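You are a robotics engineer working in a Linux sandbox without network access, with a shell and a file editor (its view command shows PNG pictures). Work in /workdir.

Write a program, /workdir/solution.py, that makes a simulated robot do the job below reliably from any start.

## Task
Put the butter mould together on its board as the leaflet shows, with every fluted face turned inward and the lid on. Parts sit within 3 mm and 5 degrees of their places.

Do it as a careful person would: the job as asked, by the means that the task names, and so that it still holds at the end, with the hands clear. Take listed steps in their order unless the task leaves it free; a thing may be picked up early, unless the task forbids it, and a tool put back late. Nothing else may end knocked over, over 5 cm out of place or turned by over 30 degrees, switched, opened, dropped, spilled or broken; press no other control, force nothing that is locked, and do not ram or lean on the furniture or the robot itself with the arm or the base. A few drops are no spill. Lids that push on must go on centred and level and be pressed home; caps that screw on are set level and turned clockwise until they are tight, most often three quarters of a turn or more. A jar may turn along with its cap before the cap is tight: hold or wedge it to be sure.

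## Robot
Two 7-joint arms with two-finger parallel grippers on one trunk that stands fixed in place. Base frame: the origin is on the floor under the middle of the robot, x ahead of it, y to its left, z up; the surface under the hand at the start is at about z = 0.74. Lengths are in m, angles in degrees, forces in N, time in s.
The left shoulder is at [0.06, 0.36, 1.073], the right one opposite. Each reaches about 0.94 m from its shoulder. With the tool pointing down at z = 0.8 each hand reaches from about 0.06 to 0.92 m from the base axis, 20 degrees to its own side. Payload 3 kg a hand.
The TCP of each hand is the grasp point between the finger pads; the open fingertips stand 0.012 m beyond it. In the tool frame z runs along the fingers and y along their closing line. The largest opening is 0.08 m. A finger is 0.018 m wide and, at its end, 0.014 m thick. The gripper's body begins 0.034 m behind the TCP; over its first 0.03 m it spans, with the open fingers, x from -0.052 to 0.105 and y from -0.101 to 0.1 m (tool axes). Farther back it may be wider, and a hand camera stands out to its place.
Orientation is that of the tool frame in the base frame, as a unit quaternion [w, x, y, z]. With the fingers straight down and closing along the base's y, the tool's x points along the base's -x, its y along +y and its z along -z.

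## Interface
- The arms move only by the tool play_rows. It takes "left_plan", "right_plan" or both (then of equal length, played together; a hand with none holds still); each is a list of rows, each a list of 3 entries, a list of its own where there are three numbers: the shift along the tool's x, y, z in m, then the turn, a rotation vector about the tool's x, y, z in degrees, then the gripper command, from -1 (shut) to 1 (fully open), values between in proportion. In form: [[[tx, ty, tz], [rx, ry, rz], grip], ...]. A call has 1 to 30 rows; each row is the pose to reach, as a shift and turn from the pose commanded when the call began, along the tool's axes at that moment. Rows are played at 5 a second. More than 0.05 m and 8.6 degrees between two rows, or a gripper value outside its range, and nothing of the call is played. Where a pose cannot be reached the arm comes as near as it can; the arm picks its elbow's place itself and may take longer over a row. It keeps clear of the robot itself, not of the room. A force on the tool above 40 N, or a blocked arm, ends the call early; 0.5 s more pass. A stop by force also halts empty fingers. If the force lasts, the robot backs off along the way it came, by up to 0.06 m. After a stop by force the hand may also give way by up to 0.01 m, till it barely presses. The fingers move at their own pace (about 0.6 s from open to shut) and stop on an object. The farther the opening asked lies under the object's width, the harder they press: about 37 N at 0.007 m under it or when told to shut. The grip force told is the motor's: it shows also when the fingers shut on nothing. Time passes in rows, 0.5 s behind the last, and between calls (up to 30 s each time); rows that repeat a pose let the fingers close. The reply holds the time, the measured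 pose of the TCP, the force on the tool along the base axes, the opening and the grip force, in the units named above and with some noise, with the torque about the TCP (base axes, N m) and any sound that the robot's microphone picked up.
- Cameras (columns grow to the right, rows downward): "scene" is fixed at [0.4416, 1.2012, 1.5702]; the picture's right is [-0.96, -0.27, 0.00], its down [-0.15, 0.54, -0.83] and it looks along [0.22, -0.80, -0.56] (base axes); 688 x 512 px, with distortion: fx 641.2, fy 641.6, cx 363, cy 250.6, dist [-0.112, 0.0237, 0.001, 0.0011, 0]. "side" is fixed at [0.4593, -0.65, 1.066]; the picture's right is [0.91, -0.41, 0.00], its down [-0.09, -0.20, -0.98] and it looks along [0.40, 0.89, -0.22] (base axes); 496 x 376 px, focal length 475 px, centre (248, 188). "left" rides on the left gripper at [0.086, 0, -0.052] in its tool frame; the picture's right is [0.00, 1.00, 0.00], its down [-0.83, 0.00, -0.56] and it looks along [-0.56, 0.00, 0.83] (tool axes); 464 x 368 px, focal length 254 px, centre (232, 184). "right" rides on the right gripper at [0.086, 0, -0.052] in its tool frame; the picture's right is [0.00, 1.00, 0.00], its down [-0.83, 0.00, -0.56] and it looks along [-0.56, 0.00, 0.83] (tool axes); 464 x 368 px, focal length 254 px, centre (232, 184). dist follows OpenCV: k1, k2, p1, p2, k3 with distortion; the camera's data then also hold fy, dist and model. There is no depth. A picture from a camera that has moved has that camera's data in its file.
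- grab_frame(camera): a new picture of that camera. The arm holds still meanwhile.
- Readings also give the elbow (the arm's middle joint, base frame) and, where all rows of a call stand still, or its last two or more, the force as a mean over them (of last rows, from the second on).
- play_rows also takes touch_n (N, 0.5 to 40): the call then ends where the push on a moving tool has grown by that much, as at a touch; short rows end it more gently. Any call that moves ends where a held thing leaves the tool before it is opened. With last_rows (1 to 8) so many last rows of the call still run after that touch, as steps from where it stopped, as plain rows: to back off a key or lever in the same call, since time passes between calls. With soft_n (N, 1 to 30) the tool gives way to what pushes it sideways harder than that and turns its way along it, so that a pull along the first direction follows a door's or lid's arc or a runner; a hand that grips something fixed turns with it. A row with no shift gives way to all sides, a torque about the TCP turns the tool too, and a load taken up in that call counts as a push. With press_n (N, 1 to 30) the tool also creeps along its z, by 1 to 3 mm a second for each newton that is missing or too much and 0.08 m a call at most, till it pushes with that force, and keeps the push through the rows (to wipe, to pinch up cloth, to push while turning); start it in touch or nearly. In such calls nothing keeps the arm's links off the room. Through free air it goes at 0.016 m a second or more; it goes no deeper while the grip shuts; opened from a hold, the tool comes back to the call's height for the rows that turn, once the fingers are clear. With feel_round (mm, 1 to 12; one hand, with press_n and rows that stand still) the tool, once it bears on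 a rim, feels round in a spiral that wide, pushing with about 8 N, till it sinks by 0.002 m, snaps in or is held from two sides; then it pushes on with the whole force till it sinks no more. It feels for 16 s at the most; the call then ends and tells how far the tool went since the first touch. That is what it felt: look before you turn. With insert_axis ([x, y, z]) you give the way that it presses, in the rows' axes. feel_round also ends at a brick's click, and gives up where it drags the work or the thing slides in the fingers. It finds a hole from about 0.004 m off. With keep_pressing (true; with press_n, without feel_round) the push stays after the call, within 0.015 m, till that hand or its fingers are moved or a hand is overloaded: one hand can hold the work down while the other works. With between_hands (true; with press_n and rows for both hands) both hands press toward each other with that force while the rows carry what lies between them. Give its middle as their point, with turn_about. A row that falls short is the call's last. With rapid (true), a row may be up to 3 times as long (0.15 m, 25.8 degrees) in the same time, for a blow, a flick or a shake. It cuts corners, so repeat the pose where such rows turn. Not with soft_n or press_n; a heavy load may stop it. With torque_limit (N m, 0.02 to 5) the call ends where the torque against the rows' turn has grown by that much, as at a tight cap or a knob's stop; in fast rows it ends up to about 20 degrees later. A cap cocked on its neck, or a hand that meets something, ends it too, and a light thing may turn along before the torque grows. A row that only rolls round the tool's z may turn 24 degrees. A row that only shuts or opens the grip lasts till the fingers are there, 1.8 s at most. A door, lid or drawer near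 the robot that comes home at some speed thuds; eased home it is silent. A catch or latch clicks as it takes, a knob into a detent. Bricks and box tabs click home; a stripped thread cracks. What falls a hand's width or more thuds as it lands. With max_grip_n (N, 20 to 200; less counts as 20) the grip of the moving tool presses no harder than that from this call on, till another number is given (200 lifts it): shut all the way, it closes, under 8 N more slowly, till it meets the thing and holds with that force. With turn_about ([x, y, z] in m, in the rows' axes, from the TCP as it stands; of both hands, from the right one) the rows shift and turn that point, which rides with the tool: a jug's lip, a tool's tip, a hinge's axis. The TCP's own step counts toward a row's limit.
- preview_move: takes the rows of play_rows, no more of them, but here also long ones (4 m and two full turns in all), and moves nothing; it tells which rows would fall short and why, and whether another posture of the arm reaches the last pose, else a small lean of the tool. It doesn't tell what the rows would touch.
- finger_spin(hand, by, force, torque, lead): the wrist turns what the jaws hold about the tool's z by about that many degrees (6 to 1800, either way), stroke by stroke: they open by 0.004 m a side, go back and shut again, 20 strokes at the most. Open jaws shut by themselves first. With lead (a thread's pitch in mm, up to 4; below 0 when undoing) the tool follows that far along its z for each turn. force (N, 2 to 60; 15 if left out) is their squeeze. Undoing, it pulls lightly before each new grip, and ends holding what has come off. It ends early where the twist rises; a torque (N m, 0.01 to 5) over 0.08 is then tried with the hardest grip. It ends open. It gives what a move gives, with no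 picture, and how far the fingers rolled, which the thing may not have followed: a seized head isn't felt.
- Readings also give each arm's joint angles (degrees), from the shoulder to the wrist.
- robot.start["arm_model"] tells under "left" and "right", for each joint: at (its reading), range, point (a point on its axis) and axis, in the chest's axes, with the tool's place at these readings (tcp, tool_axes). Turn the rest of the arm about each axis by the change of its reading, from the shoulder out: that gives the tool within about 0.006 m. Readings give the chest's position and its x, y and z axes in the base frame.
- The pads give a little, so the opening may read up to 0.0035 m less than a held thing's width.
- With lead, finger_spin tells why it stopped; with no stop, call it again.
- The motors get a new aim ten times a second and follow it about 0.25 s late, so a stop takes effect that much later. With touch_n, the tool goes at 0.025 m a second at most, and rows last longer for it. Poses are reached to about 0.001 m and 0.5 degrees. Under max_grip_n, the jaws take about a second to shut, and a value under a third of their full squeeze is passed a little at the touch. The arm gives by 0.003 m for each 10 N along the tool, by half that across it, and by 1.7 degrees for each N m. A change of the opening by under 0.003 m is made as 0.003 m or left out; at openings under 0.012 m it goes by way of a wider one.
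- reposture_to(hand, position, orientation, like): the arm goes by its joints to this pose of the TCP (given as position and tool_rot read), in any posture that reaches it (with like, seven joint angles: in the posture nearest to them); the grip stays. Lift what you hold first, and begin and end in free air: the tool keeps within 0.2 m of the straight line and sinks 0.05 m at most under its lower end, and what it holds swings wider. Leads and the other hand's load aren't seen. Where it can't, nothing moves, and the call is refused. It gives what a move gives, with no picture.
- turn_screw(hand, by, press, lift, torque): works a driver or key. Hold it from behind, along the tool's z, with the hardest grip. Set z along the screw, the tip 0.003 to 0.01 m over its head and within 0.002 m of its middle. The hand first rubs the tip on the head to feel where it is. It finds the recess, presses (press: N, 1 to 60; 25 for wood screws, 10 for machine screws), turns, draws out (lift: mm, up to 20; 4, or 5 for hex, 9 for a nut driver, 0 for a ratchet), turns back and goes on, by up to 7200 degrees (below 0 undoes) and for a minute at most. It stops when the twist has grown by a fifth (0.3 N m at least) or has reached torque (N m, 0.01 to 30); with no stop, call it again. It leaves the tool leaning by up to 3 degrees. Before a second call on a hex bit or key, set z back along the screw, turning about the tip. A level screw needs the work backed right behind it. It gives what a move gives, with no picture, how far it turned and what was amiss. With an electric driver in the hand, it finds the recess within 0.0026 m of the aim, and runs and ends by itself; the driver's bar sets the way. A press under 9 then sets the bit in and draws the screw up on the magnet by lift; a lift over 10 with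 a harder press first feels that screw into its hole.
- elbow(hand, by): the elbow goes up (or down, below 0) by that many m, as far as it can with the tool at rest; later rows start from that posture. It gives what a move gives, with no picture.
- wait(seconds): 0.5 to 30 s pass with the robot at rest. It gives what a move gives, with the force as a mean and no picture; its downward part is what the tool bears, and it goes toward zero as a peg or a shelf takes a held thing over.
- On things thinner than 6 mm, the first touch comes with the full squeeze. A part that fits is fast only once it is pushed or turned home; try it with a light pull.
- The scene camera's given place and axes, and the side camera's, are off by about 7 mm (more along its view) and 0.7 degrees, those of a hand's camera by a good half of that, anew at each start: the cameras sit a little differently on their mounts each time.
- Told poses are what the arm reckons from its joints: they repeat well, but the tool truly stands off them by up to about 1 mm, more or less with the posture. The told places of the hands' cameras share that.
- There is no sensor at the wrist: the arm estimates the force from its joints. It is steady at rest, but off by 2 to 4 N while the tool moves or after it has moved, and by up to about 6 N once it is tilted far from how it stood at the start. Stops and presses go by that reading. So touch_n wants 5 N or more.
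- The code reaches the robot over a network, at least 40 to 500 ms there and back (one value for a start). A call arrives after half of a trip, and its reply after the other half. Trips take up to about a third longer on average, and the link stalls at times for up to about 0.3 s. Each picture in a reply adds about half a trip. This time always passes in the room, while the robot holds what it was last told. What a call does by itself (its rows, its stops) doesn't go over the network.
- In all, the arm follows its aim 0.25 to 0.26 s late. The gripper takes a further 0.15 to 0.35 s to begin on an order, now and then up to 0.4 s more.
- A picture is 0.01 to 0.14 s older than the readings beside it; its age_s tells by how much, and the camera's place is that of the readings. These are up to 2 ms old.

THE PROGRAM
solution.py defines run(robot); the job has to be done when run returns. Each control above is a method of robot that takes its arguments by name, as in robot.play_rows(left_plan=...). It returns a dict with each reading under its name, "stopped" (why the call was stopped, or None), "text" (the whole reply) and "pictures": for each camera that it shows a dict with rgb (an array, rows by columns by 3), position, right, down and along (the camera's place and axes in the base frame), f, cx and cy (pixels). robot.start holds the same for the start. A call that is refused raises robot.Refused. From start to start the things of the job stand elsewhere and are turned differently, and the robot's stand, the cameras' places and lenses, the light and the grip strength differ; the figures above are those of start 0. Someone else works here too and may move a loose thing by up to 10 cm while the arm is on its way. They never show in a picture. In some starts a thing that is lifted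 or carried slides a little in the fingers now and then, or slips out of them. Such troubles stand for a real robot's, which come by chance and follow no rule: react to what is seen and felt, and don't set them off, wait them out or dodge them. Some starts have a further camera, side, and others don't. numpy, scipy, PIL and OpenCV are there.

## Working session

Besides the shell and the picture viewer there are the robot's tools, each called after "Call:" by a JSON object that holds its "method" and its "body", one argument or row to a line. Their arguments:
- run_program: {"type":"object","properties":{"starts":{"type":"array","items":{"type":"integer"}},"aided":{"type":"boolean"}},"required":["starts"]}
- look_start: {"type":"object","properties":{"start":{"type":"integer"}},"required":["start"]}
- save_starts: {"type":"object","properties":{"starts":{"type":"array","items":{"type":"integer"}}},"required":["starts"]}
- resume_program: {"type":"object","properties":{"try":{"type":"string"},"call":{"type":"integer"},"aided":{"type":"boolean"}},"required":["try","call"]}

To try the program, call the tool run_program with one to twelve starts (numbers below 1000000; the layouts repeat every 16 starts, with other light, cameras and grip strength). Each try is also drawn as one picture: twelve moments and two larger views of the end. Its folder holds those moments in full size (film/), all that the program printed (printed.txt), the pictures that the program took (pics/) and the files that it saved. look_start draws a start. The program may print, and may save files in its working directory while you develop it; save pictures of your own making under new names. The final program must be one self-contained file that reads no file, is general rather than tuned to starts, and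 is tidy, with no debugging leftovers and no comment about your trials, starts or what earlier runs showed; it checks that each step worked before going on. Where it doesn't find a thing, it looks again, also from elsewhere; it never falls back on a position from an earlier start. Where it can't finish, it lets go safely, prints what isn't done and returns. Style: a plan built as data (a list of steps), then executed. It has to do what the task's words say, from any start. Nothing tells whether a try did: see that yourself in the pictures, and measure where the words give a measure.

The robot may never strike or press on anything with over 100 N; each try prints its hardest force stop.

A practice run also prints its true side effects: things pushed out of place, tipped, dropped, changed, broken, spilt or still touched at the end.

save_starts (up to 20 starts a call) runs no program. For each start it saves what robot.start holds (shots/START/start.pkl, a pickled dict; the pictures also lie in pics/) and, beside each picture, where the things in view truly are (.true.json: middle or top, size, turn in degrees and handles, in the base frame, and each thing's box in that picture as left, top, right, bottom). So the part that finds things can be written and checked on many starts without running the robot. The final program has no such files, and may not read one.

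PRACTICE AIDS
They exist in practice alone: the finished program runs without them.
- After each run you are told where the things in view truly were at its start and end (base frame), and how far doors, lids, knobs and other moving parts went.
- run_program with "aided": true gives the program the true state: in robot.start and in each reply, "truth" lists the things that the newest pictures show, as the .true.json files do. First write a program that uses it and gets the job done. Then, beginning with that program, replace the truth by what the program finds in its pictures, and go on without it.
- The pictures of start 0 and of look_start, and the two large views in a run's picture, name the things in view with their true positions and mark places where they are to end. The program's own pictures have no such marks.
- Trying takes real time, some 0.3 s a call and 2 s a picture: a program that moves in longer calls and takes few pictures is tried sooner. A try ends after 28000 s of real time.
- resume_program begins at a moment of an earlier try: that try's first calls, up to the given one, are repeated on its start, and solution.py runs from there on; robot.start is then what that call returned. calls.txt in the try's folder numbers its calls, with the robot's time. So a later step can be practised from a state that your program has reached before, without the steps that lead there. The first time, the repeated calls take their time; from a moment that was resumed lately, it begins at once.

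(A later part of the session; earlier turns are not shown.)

View /workdir/dev/leaf.png

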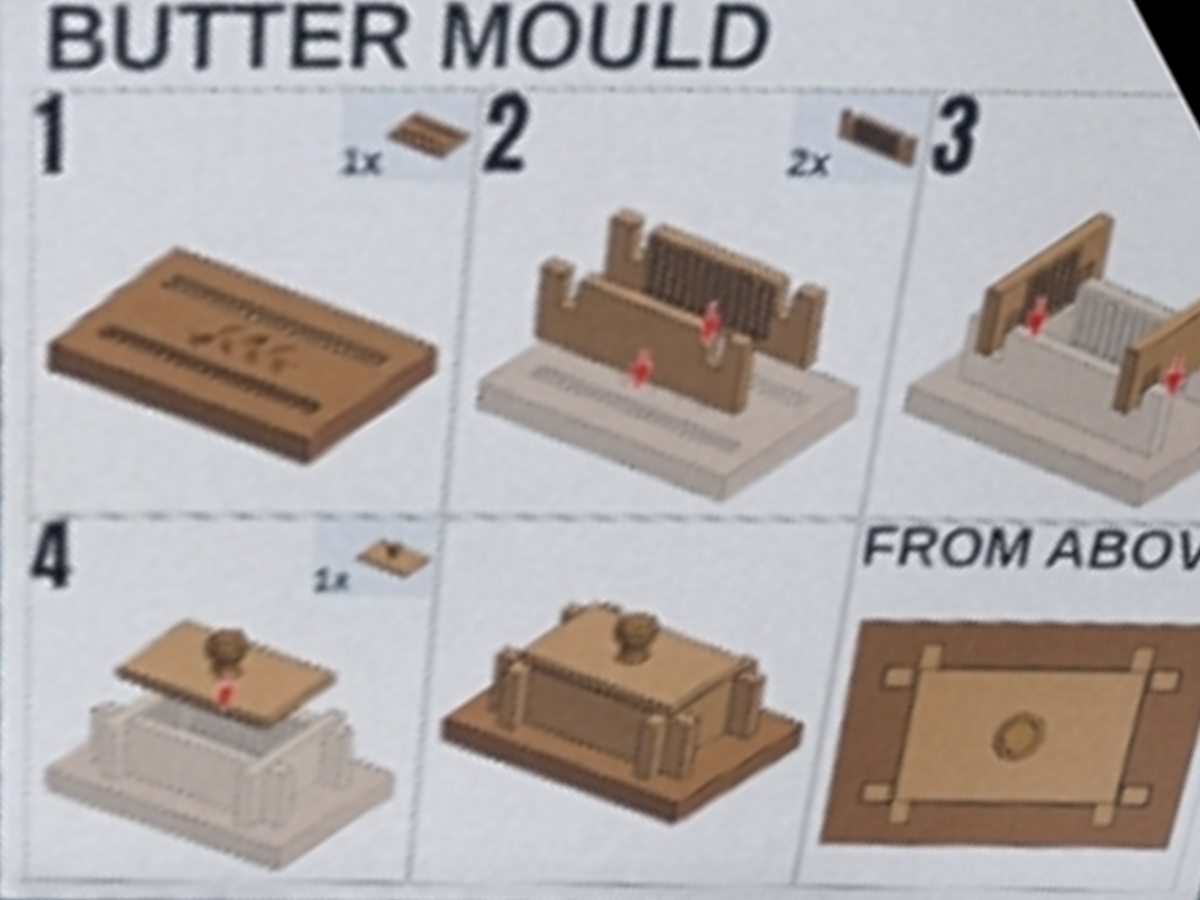

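Call:
{"method": "look_start", "body": {
  "start": 12
}}

```text
time: 0.0
left_position: [0.6251, 0.1836, 1.0296]
left_tool_rot: [0.001, 0.0, 1.0, -0.001]
left_force: [0.0, 0.0, 0.0]
left_wrist_torque: [0.0, 0.0, 0.0]
left_width: 0.08
left_grasp_force: 0.0
left_joint angles: [11.5, 9.7, 6.0, 112.4, -1.1, 57.8, 18.1]
left_elbow: [0.19, 0.325, 1.371]
right_position: [0.6298, -0.2456, 0.9851]
right_tool_rot: [0.0, 0.0, 1.0, 0.0]
right_force: [0.0, 0.0, 0.0]
right_wrist_torque: [0.0, 0.0, 0.0]
right_width: 0.08
right_grasp_force: 0.0
right_joint angles: [6.7, 11.1, 4.8, 117.5, -1.2, 51.4, 12.2]
right_elbow: [0.2002, -0.337, 1.367]
chest position: [-0.0001, 0.0003, 1.073]
chest axes: [[1.0, 0.0, 0.0], [0.0, 1.0, 0.0], [0.0, 0.0, 1.0]]
pictures: runs/002_start12/pics/000_scene.png, runs/002_start12/pics/000_right.png, runs/002_start12/pics/000_left.png, runs/002_start12/pics/000_side.png
```

View /workdir/runs/002_start12/pics/000_scene.png

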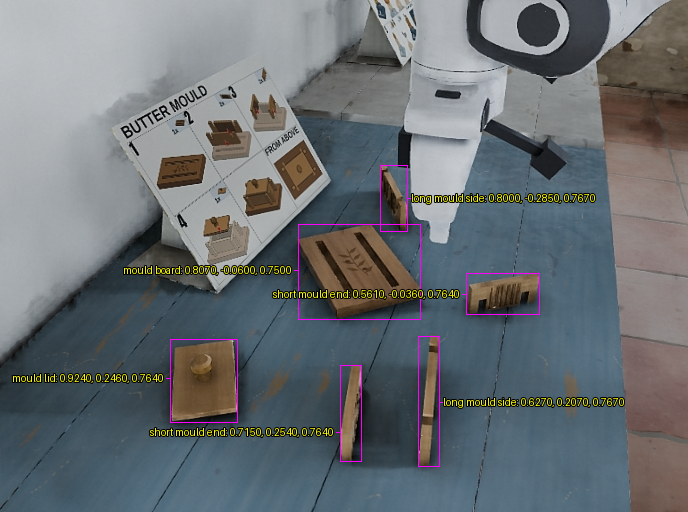

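```bash
cd /workdir; python3 -c "
import pickle, cv2, numpy as np
ims=[]
for i in range(16):
    s=pickle.load(open(f'shots/{i}/start.pkl','rb'))
    ims.append(s['pictures']['left']['rgb']); ims.append(s['pictures']['right']['rgb'])
for k in range(2):
    m=np.vstack([np.hstack(ims[16*k+4*r:16*k+4*r+4]) for r in range(4)])
    cv2.imwrite(f'dev/hv{k}.png',m[...,::-1])
"; cat shots/12/pics/000_left.true.json; ls -R runs
```

```text
{"time_s": 0.0, "things": [{"name": "mould board", "centre": [0.807, -0.06, 0.75], "size": [0.21, 0.14, 0.02], "yaw": -52.0, "tilt": 0, "foot_top_z": [0.74, 0.76], "box": [6, 134, 159, 256]}, {"name": "long mould side", "centre": [0.627, 0.207, 0.767], "size": [0.17, 0.012, 0.054], "yaw": -82.0, "tilt": 0, "foot_top_z": [0.74, 0.794], "box": [174, 75, 328, 118]}, {"name": "long mould side", "centre": [0.8, -0.285, 0.767], "size": [0.17, 0.012, 0.054], "yaw": 118.0, "tilt": 0, "foot_top_z": [0.74, 0.794]}, {"name": "short mould end", "centre": [0.561, -0.036, 0.764], "size": [0.112, 0.012, 0.048], "yaw": -149.0, "tilt": 0, "foot_top_z": [0.74, 0.788], "box": [0, 0, 81, 87]}, {"name": "short mould end", "centre": [0.715, 0.254, 0.764], "size": [0.112, 0.012, 0.048], "yaw": -79.0, "tilt": 0, "foot_top_z": [0.74, 0.788], "box": [240, 141, 326, 178]}, {"name": "mould lid", "centre": [0.924, 0.246, 0.764], "size": [0.132, 0.082, 0.048], "yaw": 118.0, "tilt": 0, "foot_top_z": [0.74, 0.788], "box": [223, 226, 304, 276]}]}runs:
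002_start12

runs/002_start12:
pics

runs/002_start12/pics:
000_left.json
000_left.png
000_right.json
000_right.png
000_scene.json
000_scene.png
000_side.json
000_side.png
```

View /workdir/dev/hv0.png

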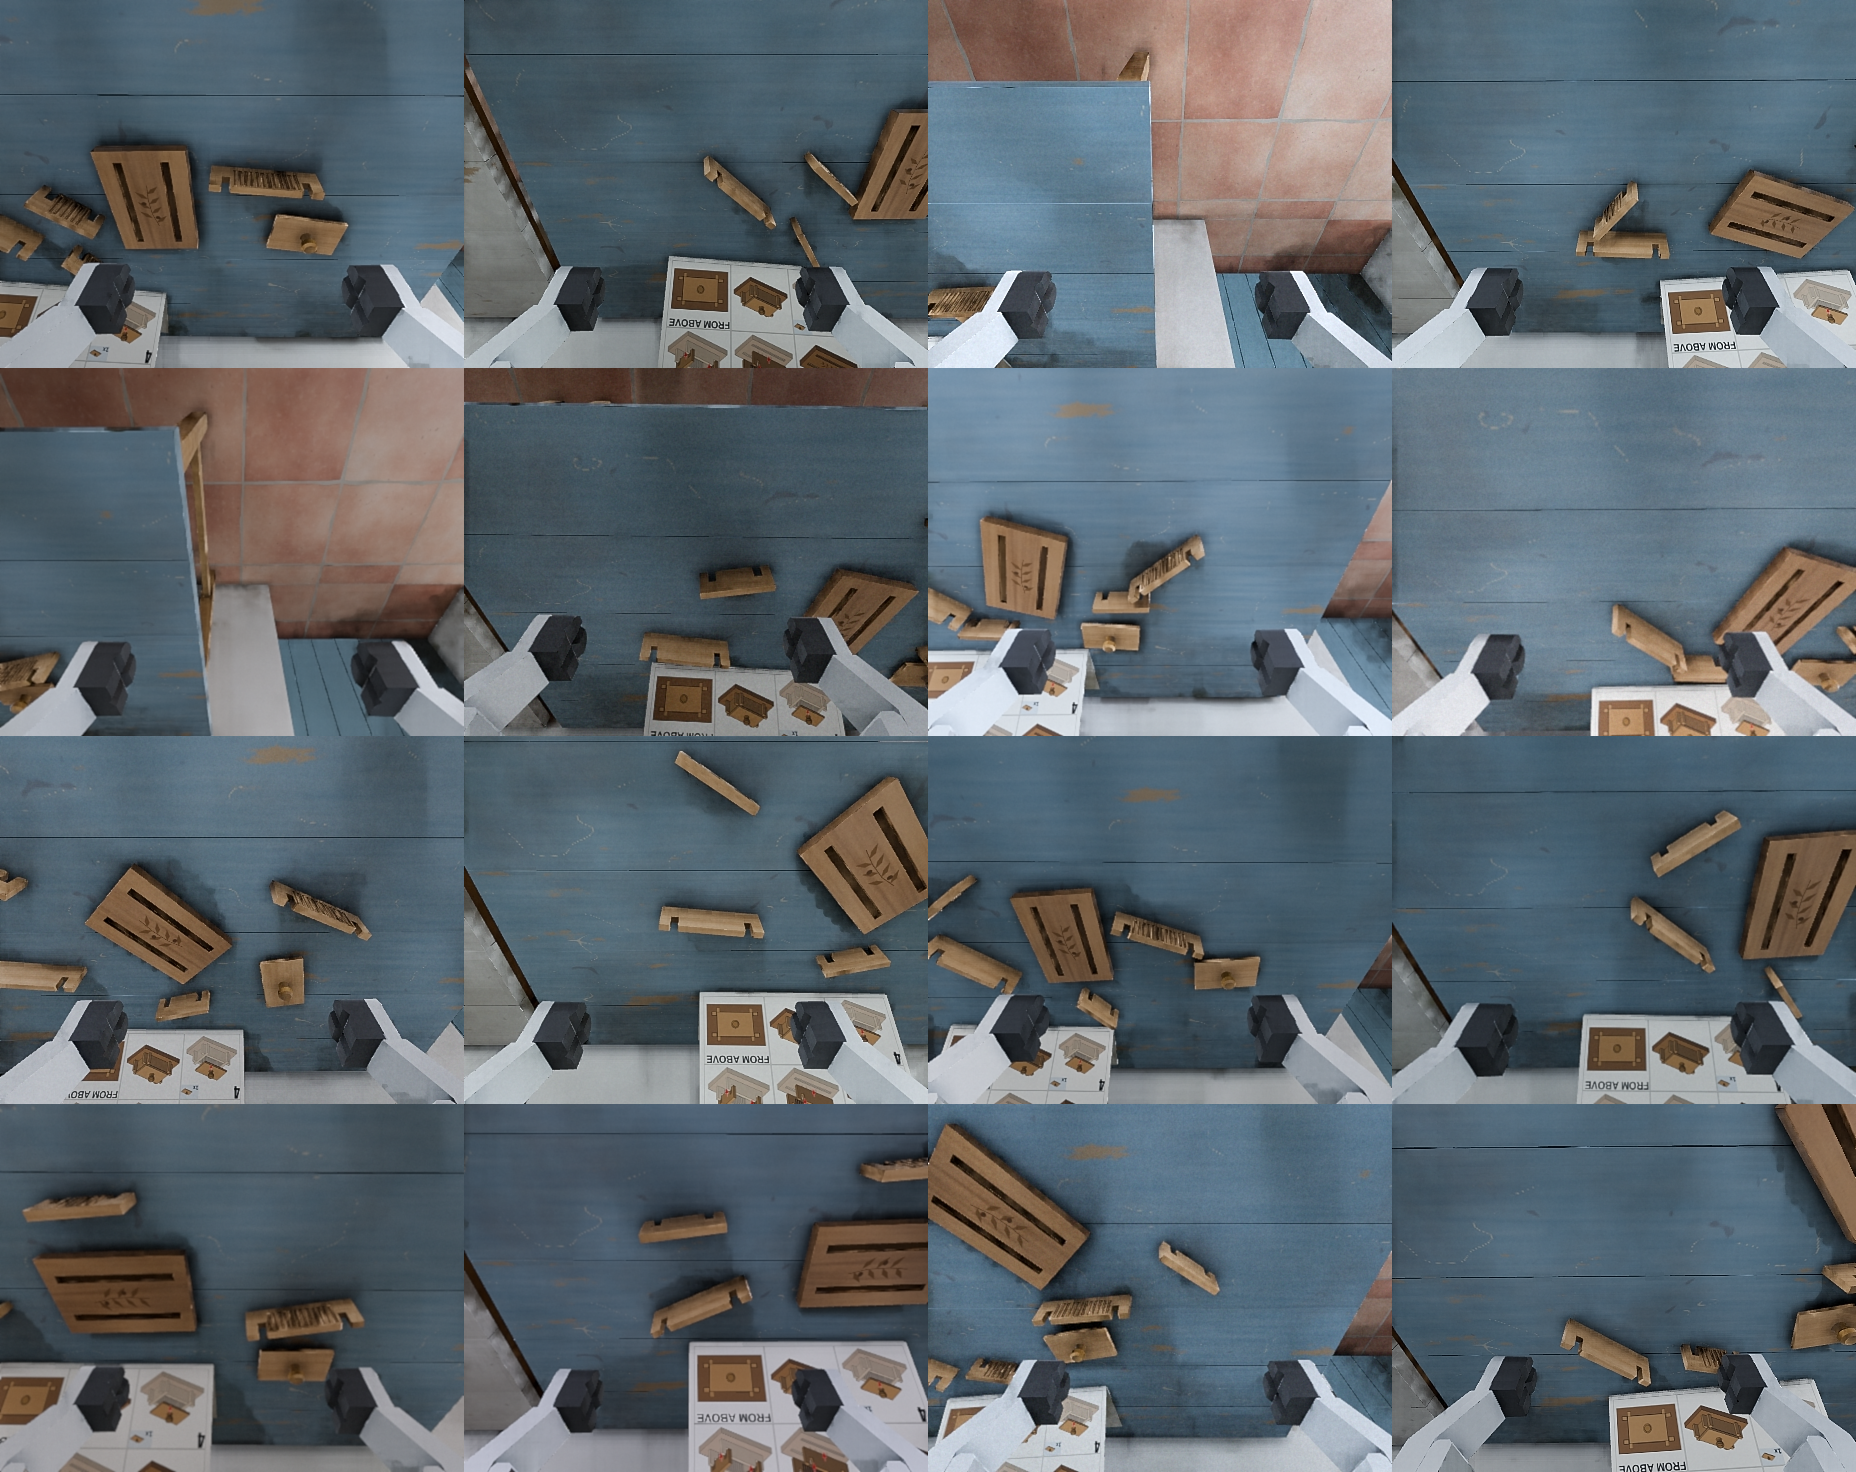

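```bash
cd /workdir; cat > dev/mini.py <<'E'
import pickle, time
import numpy as np
from scipy.spatial.transform import Rotation as Rot

def pose(R, p):
    T = np.eye(4); T[:3,:3] = R; T[:3,3] = p; return T
def down(yaw):
    c, s = np.cos(np.radians(yaw)), np.sin(np.radians(yaw))
    return np.array([[-c,-s,0],[-s,c,0],[0,0,-1.]])
def rv(v): return Rot.from_rotvec(np.radians(v)).as_matrix()

class Bot:
    def __init__(s, robot):
        s.r = robot; s.last = robot.start; s.grip = dict(left=1., right=1.); s.shots=[]
    def T(s, h):
        w,x,y,z = s.last[h+'_tool_rot']
        return pose(Rot.from_quat([x,y,z,w]).as_matrix(), s.last[h+'_position'])
    def rows(s, h, T, step=0.04, turn=8., grip=None):
        D = np.linalg.inv(s.T(h)) @ T
        r = np.degrees(Rot.from_matrix(D[:3,:3]).as_rotvec())
        n = int(max(1, np.ceil(np.linalg.norm(D[:3,3])/step), np.ceil(np.linalg.norm(r)/turn)))
        if grip is not None: s.grip[h]=grip
        return [[(D[:3,3]*k/n).tolist(), (r*k/n).tolist(), s.grip[h]] for k in range(1,n+1)]
    def move(s, h, T, step=0.04, turn=8., grip=None, hold=0, **kw):
        while True:
            rows = s.rows(h, T, step, turn, grip)
            rows += [rows[-1]]*hold
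            t=time.time()
            s.last = s.r.play_rows(**{h+'_plan': rows[:30]}, **kw)
            if len(rows) <= 30 or s.last['stopped']: break
        E = np.linalg.inv(T) @ s.T(h)
        print('move', h, np.round(T[:3,3],3), 'err mm', np.round((s.T(h)-T)[:3,3]*1e3,1), 'deg', np.round(np.degrees(Rot.from_matrix(E[:3,:3]).as_rotvec()),2), s.last[h+'_joint angles'], s.last[h+'_force'], s.last['stopped'], list(s.last.get('pictures',{})), s.last['time'])
    def shot(s, cam):
        s.last = r = s.r.grab_frame(camera=cam)
        s.shots.append((cam, r))
        return r
    def save(s):
        pickle.dump(s.shots, open('shots.pkl','wb'))
E
cat > dev/exp1.py <<'E'
def cam_pose(target, az, el, dist):
    """tool pose so that the hand camera looks at target from heading az, depression el"""
    R = down(az) @ rv([0, (el-55.8), 0])
    along = R @ np.array([-0.563,0,0.8265])
    c = np.array(target) - dist*along
    return pose(R, c - R @ np.array([0.086,0,-0.052]))

def run(robot):
    b = Bot(robot)
    print(robot.start.get('truth'))
    print([a for a in dir(robot) if not a.startswith('_')])
    h='left'
    tr = robot.start['truth']
    B=[0.54,0.026,0.76]
    b.move('right', pose(down(0),[0.5,-0.45,1.05]))
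    print(b.last['text']); print(b.last.keys())
    for az,el,d in [(-45,90,0.2),(-45,56,0.2),(45,90,0.2),(45,60,0.2),(-45,90,0.16)]:
        T=cam_pose(B,az,el,d); print(T.round(3))
        b.move(h,T,hold=1); r=b.shot(h)
    print(r['text']); print(r.keys())
    b.move(h,pose(down(0),[0.6,0.15,0.95]))
    for tg,az,el,d in [([0.702,0.123,0.77],6,56,0.18),([0.702,0.123,0.77],6,45,0.2),([0.702,0.123,0.79],6,90,0.15),([0.617,0.309,0.77],-35,50,0.17),([0.617,0.309,0.77],-35,90,0.15),([0.617,0.309,0.77],145-360,50,0.17)][:5]+[([0.81,0.096,0.76],12,60,0.18),([0.81,0.096,0.76],-78,45,0.2)]:
        T=cam_pose(tg,az,el,d); print(T[:3,3].round(3))
        b.move(h,T,hold=1); r=b.shot(h)
    b.save()
E
cat dev/mini.py dev/exp1.py > solution.py; python3 -c "
exec(open('solution.py').read())
for el in (90,56,45): print(cam_pose([0,0,0],0,el,0.2).round(3))
"
```

```text
[[-0.827  0.    -0.562  0.042]
 [ 0.     1.     0.     0.   ]
 [ 0.562  0.    -0.827  0.109]
 [ 0.     0.     0.     1.   ]]
[[-1.     0.    -0.003 -0.026]
 [ 0.     1.     0.     0.   ]
 [ 0.003  0.    -1.     0.113]
 [ 0.     0.     0.     1.   ]]
[[-0.982  0.     0.187 -0.047]
 [ 0.     1.     0.     0.   ]
 [-0.187  0.    -0.982  0.106]
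 [ 0.     0.     0.     1.   ]]
```

Call:
{"method": "run_program", "body": {
  "starts": [7],
  "aided": true
}}

```text
start 7: the program crashed; ended at 5 s after 3 calls; force stops 0; side effects: none; picture: runs/003_start7/film.png
truly, at the start (base frame, m): mould board middle [0.54, 0.026, 0.75], turned 45.0 degrees; long mould side middle [0.702, 0.123, 0.767], turned -84.0 degrees; long mould side middle [0.857, -0.282, 0.767], turned 53.0 degrees; short mould end middle [0.882, -0.097, 0.764], turned -103.0 degrees; short mould end middle [0.617, 0.309, 0.764], turned 55.0 degrees; mould lid middle [0.81, 0.096, 0.764], turned -78.0 degrees
truly, at the end (base frame, m): mould board middle [0.54, 0.026, 0.75], turned 45.0 degrees; long mould side middle [0.702, 0.123, 0.767], turned -84.0 degrees; long mould side middle [0.857, -0.282, 0.767], turned 53.0 degrees; short mould end middle [0.882, -0.097, 0.764], turned -103.0 degrees; short mould end middle [0.617, 0.309, 0.764], turned 55.0 degrees; mould lid middle [0.81, 0.096, 0.764], turned -78.0 degrees
.0, 'tilt': 0, 'foot_top_z': [0.74, 0.788]}]
['Refused', 'start']
move right [ 0.5  -0.45  1.05] err mm [-0.5 -0.4 -0.2] deg [-0.11 -0.11 -0.11] [-4.5, -15.7, -6.9, 139.1, -2.0, 56.5, -10.1] [0.4, 1.3, -1.7] None [] 1.9
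time: 1.9
left_position: [0.4938, 0.2645, 1.0728]
left_tool_rot: [-0.001, 0.0, 1.0, 0.0]
left_force: [0.9, -0.6, 0.4]
left_wrist_torque: [0.21, 0.08, -0.04]
left_width: 0.0802
left_grasp_force: 0.0
left_joint angles: [5.2, -18.0, 6.8, 137.6, 2.4, 60.3, 10.5]
left_elbow: [0.0401, 0.352, 1.3992]
right_position: [0.4995, -0.4504, 1.0498]
right_tool_rot: [0.001, -0.001, 1.0, 0.001]
right_force: [0.4, 1.3, -1.7]
right_wrist_torque: [-0.33, 0.23, 0.08]
right_width: 0.0802
right_grasp_force: 0.0
right_joint angles: [-4.5, -15.7, -6.9, 139.1, -2.0, 56.5, -10.1]
right_elbow: [0.0521, -0.369, 1.399]
right joints allow a turn about the tool's z of: [130.0, -240.0]
chest position: [0.0, -0.0, 1.0729]
chest axes: [[1.0, -0.0001, -0.0001], [0.0001, 1.0, -0.0001], [0.0001, 0.0001, 1.0]]
dict_keys(['stopped', 'text', 'time', 'left_position', 'left_tool_rot', 'left_force', 'left_wrist_torque', 'left_width', 'left_grasp_force', 'left_joint angles', 'left_elbow', 'right_position', 'right_tool_rot', 'right_force', 'right_wrist_torque', 'right_width', 'right_grasp_force', 'right_joint angles', 'right_elbow', "right joints allow a turn about the tool's z of", 'chest position', 'chest axes', 'truth', 'pictures'])
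[[-0.585  0.707 -0.397  0.569]
 [ 0.585  0.707  0.397 -0.003]
 [ 0.562  0.    -0.827  0.869]
 [ 0.     0.     0.     1.   ]]
move left [ 0.569 -0.003  0.869] err mm [ 0.  -0.1 -0.4] deg [-0.01  0.19  0.07] [26.1, 51.5, 16.5, 69.8, -15.4, 95.0, -1.0] [1.8, -1.2, 2.0] None [] 4.8
[[-0.707  0.707 -0.002  0.521]
 [ 0.707  0.707  0.002  0.045]
 [ 0.003  0.    -1.     0.873]
 [ 0.     0.     0.     1.   ]]
Traceback (most recent call last):
  File "solution.py", line 57, in run
    b.move(h,T,hold=1); r=b.shot(h)
    ~~~~~~^^^^^^^^^^^^
  File "solution.py", line 26, in move
    rows = s.rows(h, T, step, turn, grip)
  File "solution.py", line 19, in rows
    D = np.linalg.inv(s.T(h)) @ T
                      ~~~^^^
  File "solution.py", line 16, in T
    w,x,y,z = s.last[h+'_tool_rot']
              ~~~~~~^^^^^^^^^^^^^^^
KeyError: 'left_tool_rot'
```

```bash
cd /workdir; sed -i 's/s.last = r = s.r.grab_frame(camera=cam)/r = s.r.grab_frame(camera=cam); r["last"]=s.last/' dev/mini.py; cat dev/mini.py dev/exp1.py > solution.py
```

```text
(no output)
```

Call:
{"method": "run_program", "body": {
  "starts": [7],
  "aided": true
}}

```text
start 7: the program ran to its end; ended at 42 s after 26 calls; force stops 0; side effects: none; picture: runs/004_start7/film.png
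truly, at the start (base frame, m): mould board middle [0.54, 0.026, 0.75], turned 45.0 degrees; long mould side middle [0.702, 0.123, 0.767], turned -84.0 degrees; long mould side middle [0.857, -0.282, 0.767], turned 53.0 degrees; short mould end middle [0.882, -0.097, 0.764], turned -103.0 degrees; short mould end middle [0.617, 0.309, 0.764], turned 55.0 degrees; mould lid middle [0.81, 0.096, 0.764], turned -78.0 degrees
truly, at the end (base frame, m): mould board middle [0.54, 0.026, 0.75], turned 45.0 degrees; long mould side middle [0.702, 0.123, 0.767], turned -84.0 degrees; long mould side middle [0.857, -0.282, 0.767], turned 53.0 degrees; short mould end middle [0.882, -0.097, 0.764], turned -103.0 degrees; short mould end middle [0.617, 0.309, 0.764], turned 55.0 degrees; mould lid middle [0.81, 0.096, 0.764], turned -78.0 degrees; leaflet middle [1.088, -0.069, 0.873], turned -83.0 degrees
1]
 [ 0.707  0.707  0.002  0.045]
 [ 0.003  0.    -1.     0.873]
 [ 0.     0.     0.     1.   ]]
move left [0.521 0.045 0.873] err mm [1.1 0.4 0. ] deg [ 0.3  -0.08  0.39] [12.8, 20.6, 21.3, 125.0, -12.0, 36.5, -2.9] [1.6, -1.8, 0.3] None [] 8.2
[[-0.585 -0.707 -0.397  0.569]
 [-0.585  0.707 -0.397  0.055]
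 [ 0.562  0.    -0.827  0.869]
 [ 0.     0.     0.     1.   ]]
move left [0.569 0.055 0.869] err mm [-0.7 -0.1 -0.1] deg [ 0.37 -0.22 -0.29] [8.0, 31.7, 16.4, 107.6, 27.2, 58.1, 50.7] [-1.3, -2.7, 1.6] None [] 12.1
[[-0.705 -0.707 -0.052  0.527]
 [-0.705  0.707 -0.052  0.013]
 [ 0.073  0.    -0.997  0.875]
 [ 0.     0.     0.     1.   ]]
move left [0.527 0.013 0.875] err mm [0.1 0.4 0.1] deg [-0.19  0.44  0.28] [28.2, 22.3, 7.7, 119.9, 2.6, 39.0, 78.1] [1.8, -2.1, -0.6] None [] 14.5
[[-0.585  0.707 -0.397  0.57 ]
 [ 0.585  0.707  0.397 -0.004]
 [ 0.562  0.    -0.827  0.829]
 [ 0.     0.     0.     1.   ]]
move left [ 0.57  -0.004  0.829] err mm [ 0.5  0.4 -0.2] deg [-0.32  0.02  0.04] [26.0, 54.9, 16.5, 69.9, -16.6, 91.5, -0.3] [0.3, -1.7, 2.5] None [] 18.5
taken
dict_keys(['stopped', 'text', 'taken', 'truth', 'pictures', 'last'])
move left [0.6  0.15 0.95] err mm [-1.   0.5  0.3] deg [ 0.34 -0.34 -0.34] [9.8, 13.7, 11.7, 120.1, -3.6, 46.2, 24.1] [0.0, -2.2, 0.7] None [] 21.4
[0.687 0.121 0.867]
move left [0.687 0.121 0.867] err mm [-1.2  0.1 -1.1] deg [-0.47  0.    0.04] [13.4, 35.8, 8.5, 98.7, -7.3, 46.4, 31.3] [-0.1, -1.2, 0.7] None [] 23.2
[0.655 0.118 0.876]
move left [0.655 0.118 0.876] err mm [ 0.9 -0.2  1.2] deg [0.09 0.23 0.  ] [17.9, 27.5, 4.7, 113.7, -14.1, 30.2, 39.6] [2.0, -0.9, 1.8] None [] 25.2
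[0.744 0.127 0.849]
move left [0.744 0.127 0.849] err mm [-13.3  -1.3   3.3] deg [ 0.12 -6.15  0.13] [12.5, 75.4, 12.3, 27.4, -0.6, 103.4, 24.4] [-0.6, -1.3, 1.7] None [] 28.0
[0.602 0.32  0.857]
move left [0.602 0.32  0.857] err mm [-1.1  0.6  0.7] deg [-0.17 -0.04 -0.15] [-6.9, 18.0, 10.3, 132.7, -0.4, 24.5, -31.7] [0.8, -1.2, 0.0] None [] 31.4
[0.651 0.285 0.829]
move left [0.651 0.285 0.829] err mm [ 0.5 -0.7 -0.2] deg [-0.12 -0.15  0.01] [9.2, 45.4, 2.9, 85.5, -15.1, 81.4, -16.6] [0.6, -1.6, 1.9] None [] 34.2
[0.802 0.094 0.858]
move left [0.802 0.094 0.858] err mm [-0.1  0.3  0.3] deg [ 0.12  0.19 -0.06] [18.3, 67.7, 2.0, 41.3, 0.6, 74.8, 31.0] [0.1, -3.1, 2.6] None [] 37.2
[0.8   0.142 0.866]
move left [0.8   0.142 0.866] err mm [ 0.5  0.2 -0.7] deg [-0.1   0.26  0.19] [0.9, 54.0, 20.2, 70.9, -8.5, 52.7, -60.8] [-0.4, -2.1, 1.3] None [] 41.1
```

```bash
cd /workdir; ls -R runs/004_start7 | head -80; cat runs/004_start7/calls.txt | head; python3 -c "
import pickle, cv2, numpy as np
S=pickle.load(open('runs/004_start7/shots.pkl','rb'))
print(S[0][1]['taken'], S[0][1]['pictures']['left'].keys())
for c,r in S:
    for t in r['truth']:
        if t['name']=='leaflet': print(t)
ims=[cv2.resize(r['pictures'][c]['rgb'],None,fx=2,fy=2,interpolation=cv2.INTER_CUBIC) for c,r in S]
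for k in range(3):
    cv2.imwrite(f'dev/c{k}.png',np.vstack([np.hstack(ims[4*k:4*k+2]),np.hstack(ims[4*k+2:4*k+4])])[...,::-1])
"
```

```text
runs/004_start7:
calls.txt
film
film.png
pics
printed.txt
shots.pkl
solution.py

runs/004_start7/film:
00_0s.png
01_6s.png
02_6s.png
03_12s.png
04_18s.png
05_18s.png
06_24s.png
07_24s.png
08_31s.png
09_37s.png
10_37s.png
11_42s.png

runs/004_start7/pics:
000_left.json
000_left.png
000_right.json
000_right.png
000_scene.json
000_scene.png
000_side.json
000_side.png
004_left.json
004_left.png
006_left.json
006_left.png
009_left.json
009_left.png
011_left.json
011_left.png
014_left.json
014_left.png
017_left.json
017_left.png
020_left.json
020_left.png
022_left.json
022_left.png
025_left.json
025_left.png
027_left.json
027_left.png
030_left.json
030_left.png
032_left.json
032_left.png
1 2.7 s play_rows
2 5.6 s play_rows
3 6.0 s grab_frame
4 8.2 s play_rows
5 8.5 s grab_frame
6 12.1 s play_rows
7 12.5 s grab_frame
8 14.5 s play_rows
9 14.9 s grab_frame
10 18.5 s play_rows
 dict_keys(['position', 'right', 'down', 'along', 'f', 'cx', 'cy', 'age_s', 'rgb'])
{'name': 'leaflet', 'centre': [1.088, -0.069, 0.873], 'size': [0.42, 0.193, 0.265], 'yaw': -83.0, 'tilt': 0, 'foot_top_z': [0.74, 1.005]}
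{'name': 'leaflet', 'centre': [1.088, -0.069, 0.873], 'size': [0.42, 0.193, 0.265], 'yaw': -83.0, 'tilt': 0, 'foot_top_z': [0.74, 1.005]}
{'name': 'leaflet', 'centre': [1.088, -0.069, 0.873], 'size': [0.42, 0.193, 0.265], 'yaw': -83.0, 'tilt': 0, 'foot_top_z': [0.74, 1.005]}
{'name': 'leaflet', 'centre': [1.088, -0.069, 0.873], 'size': [0.42, 0.193, 0.265], 'yaw': -83.0, 'tilt': 0, 'foot_top_z': [0.74, 1.005]}
```

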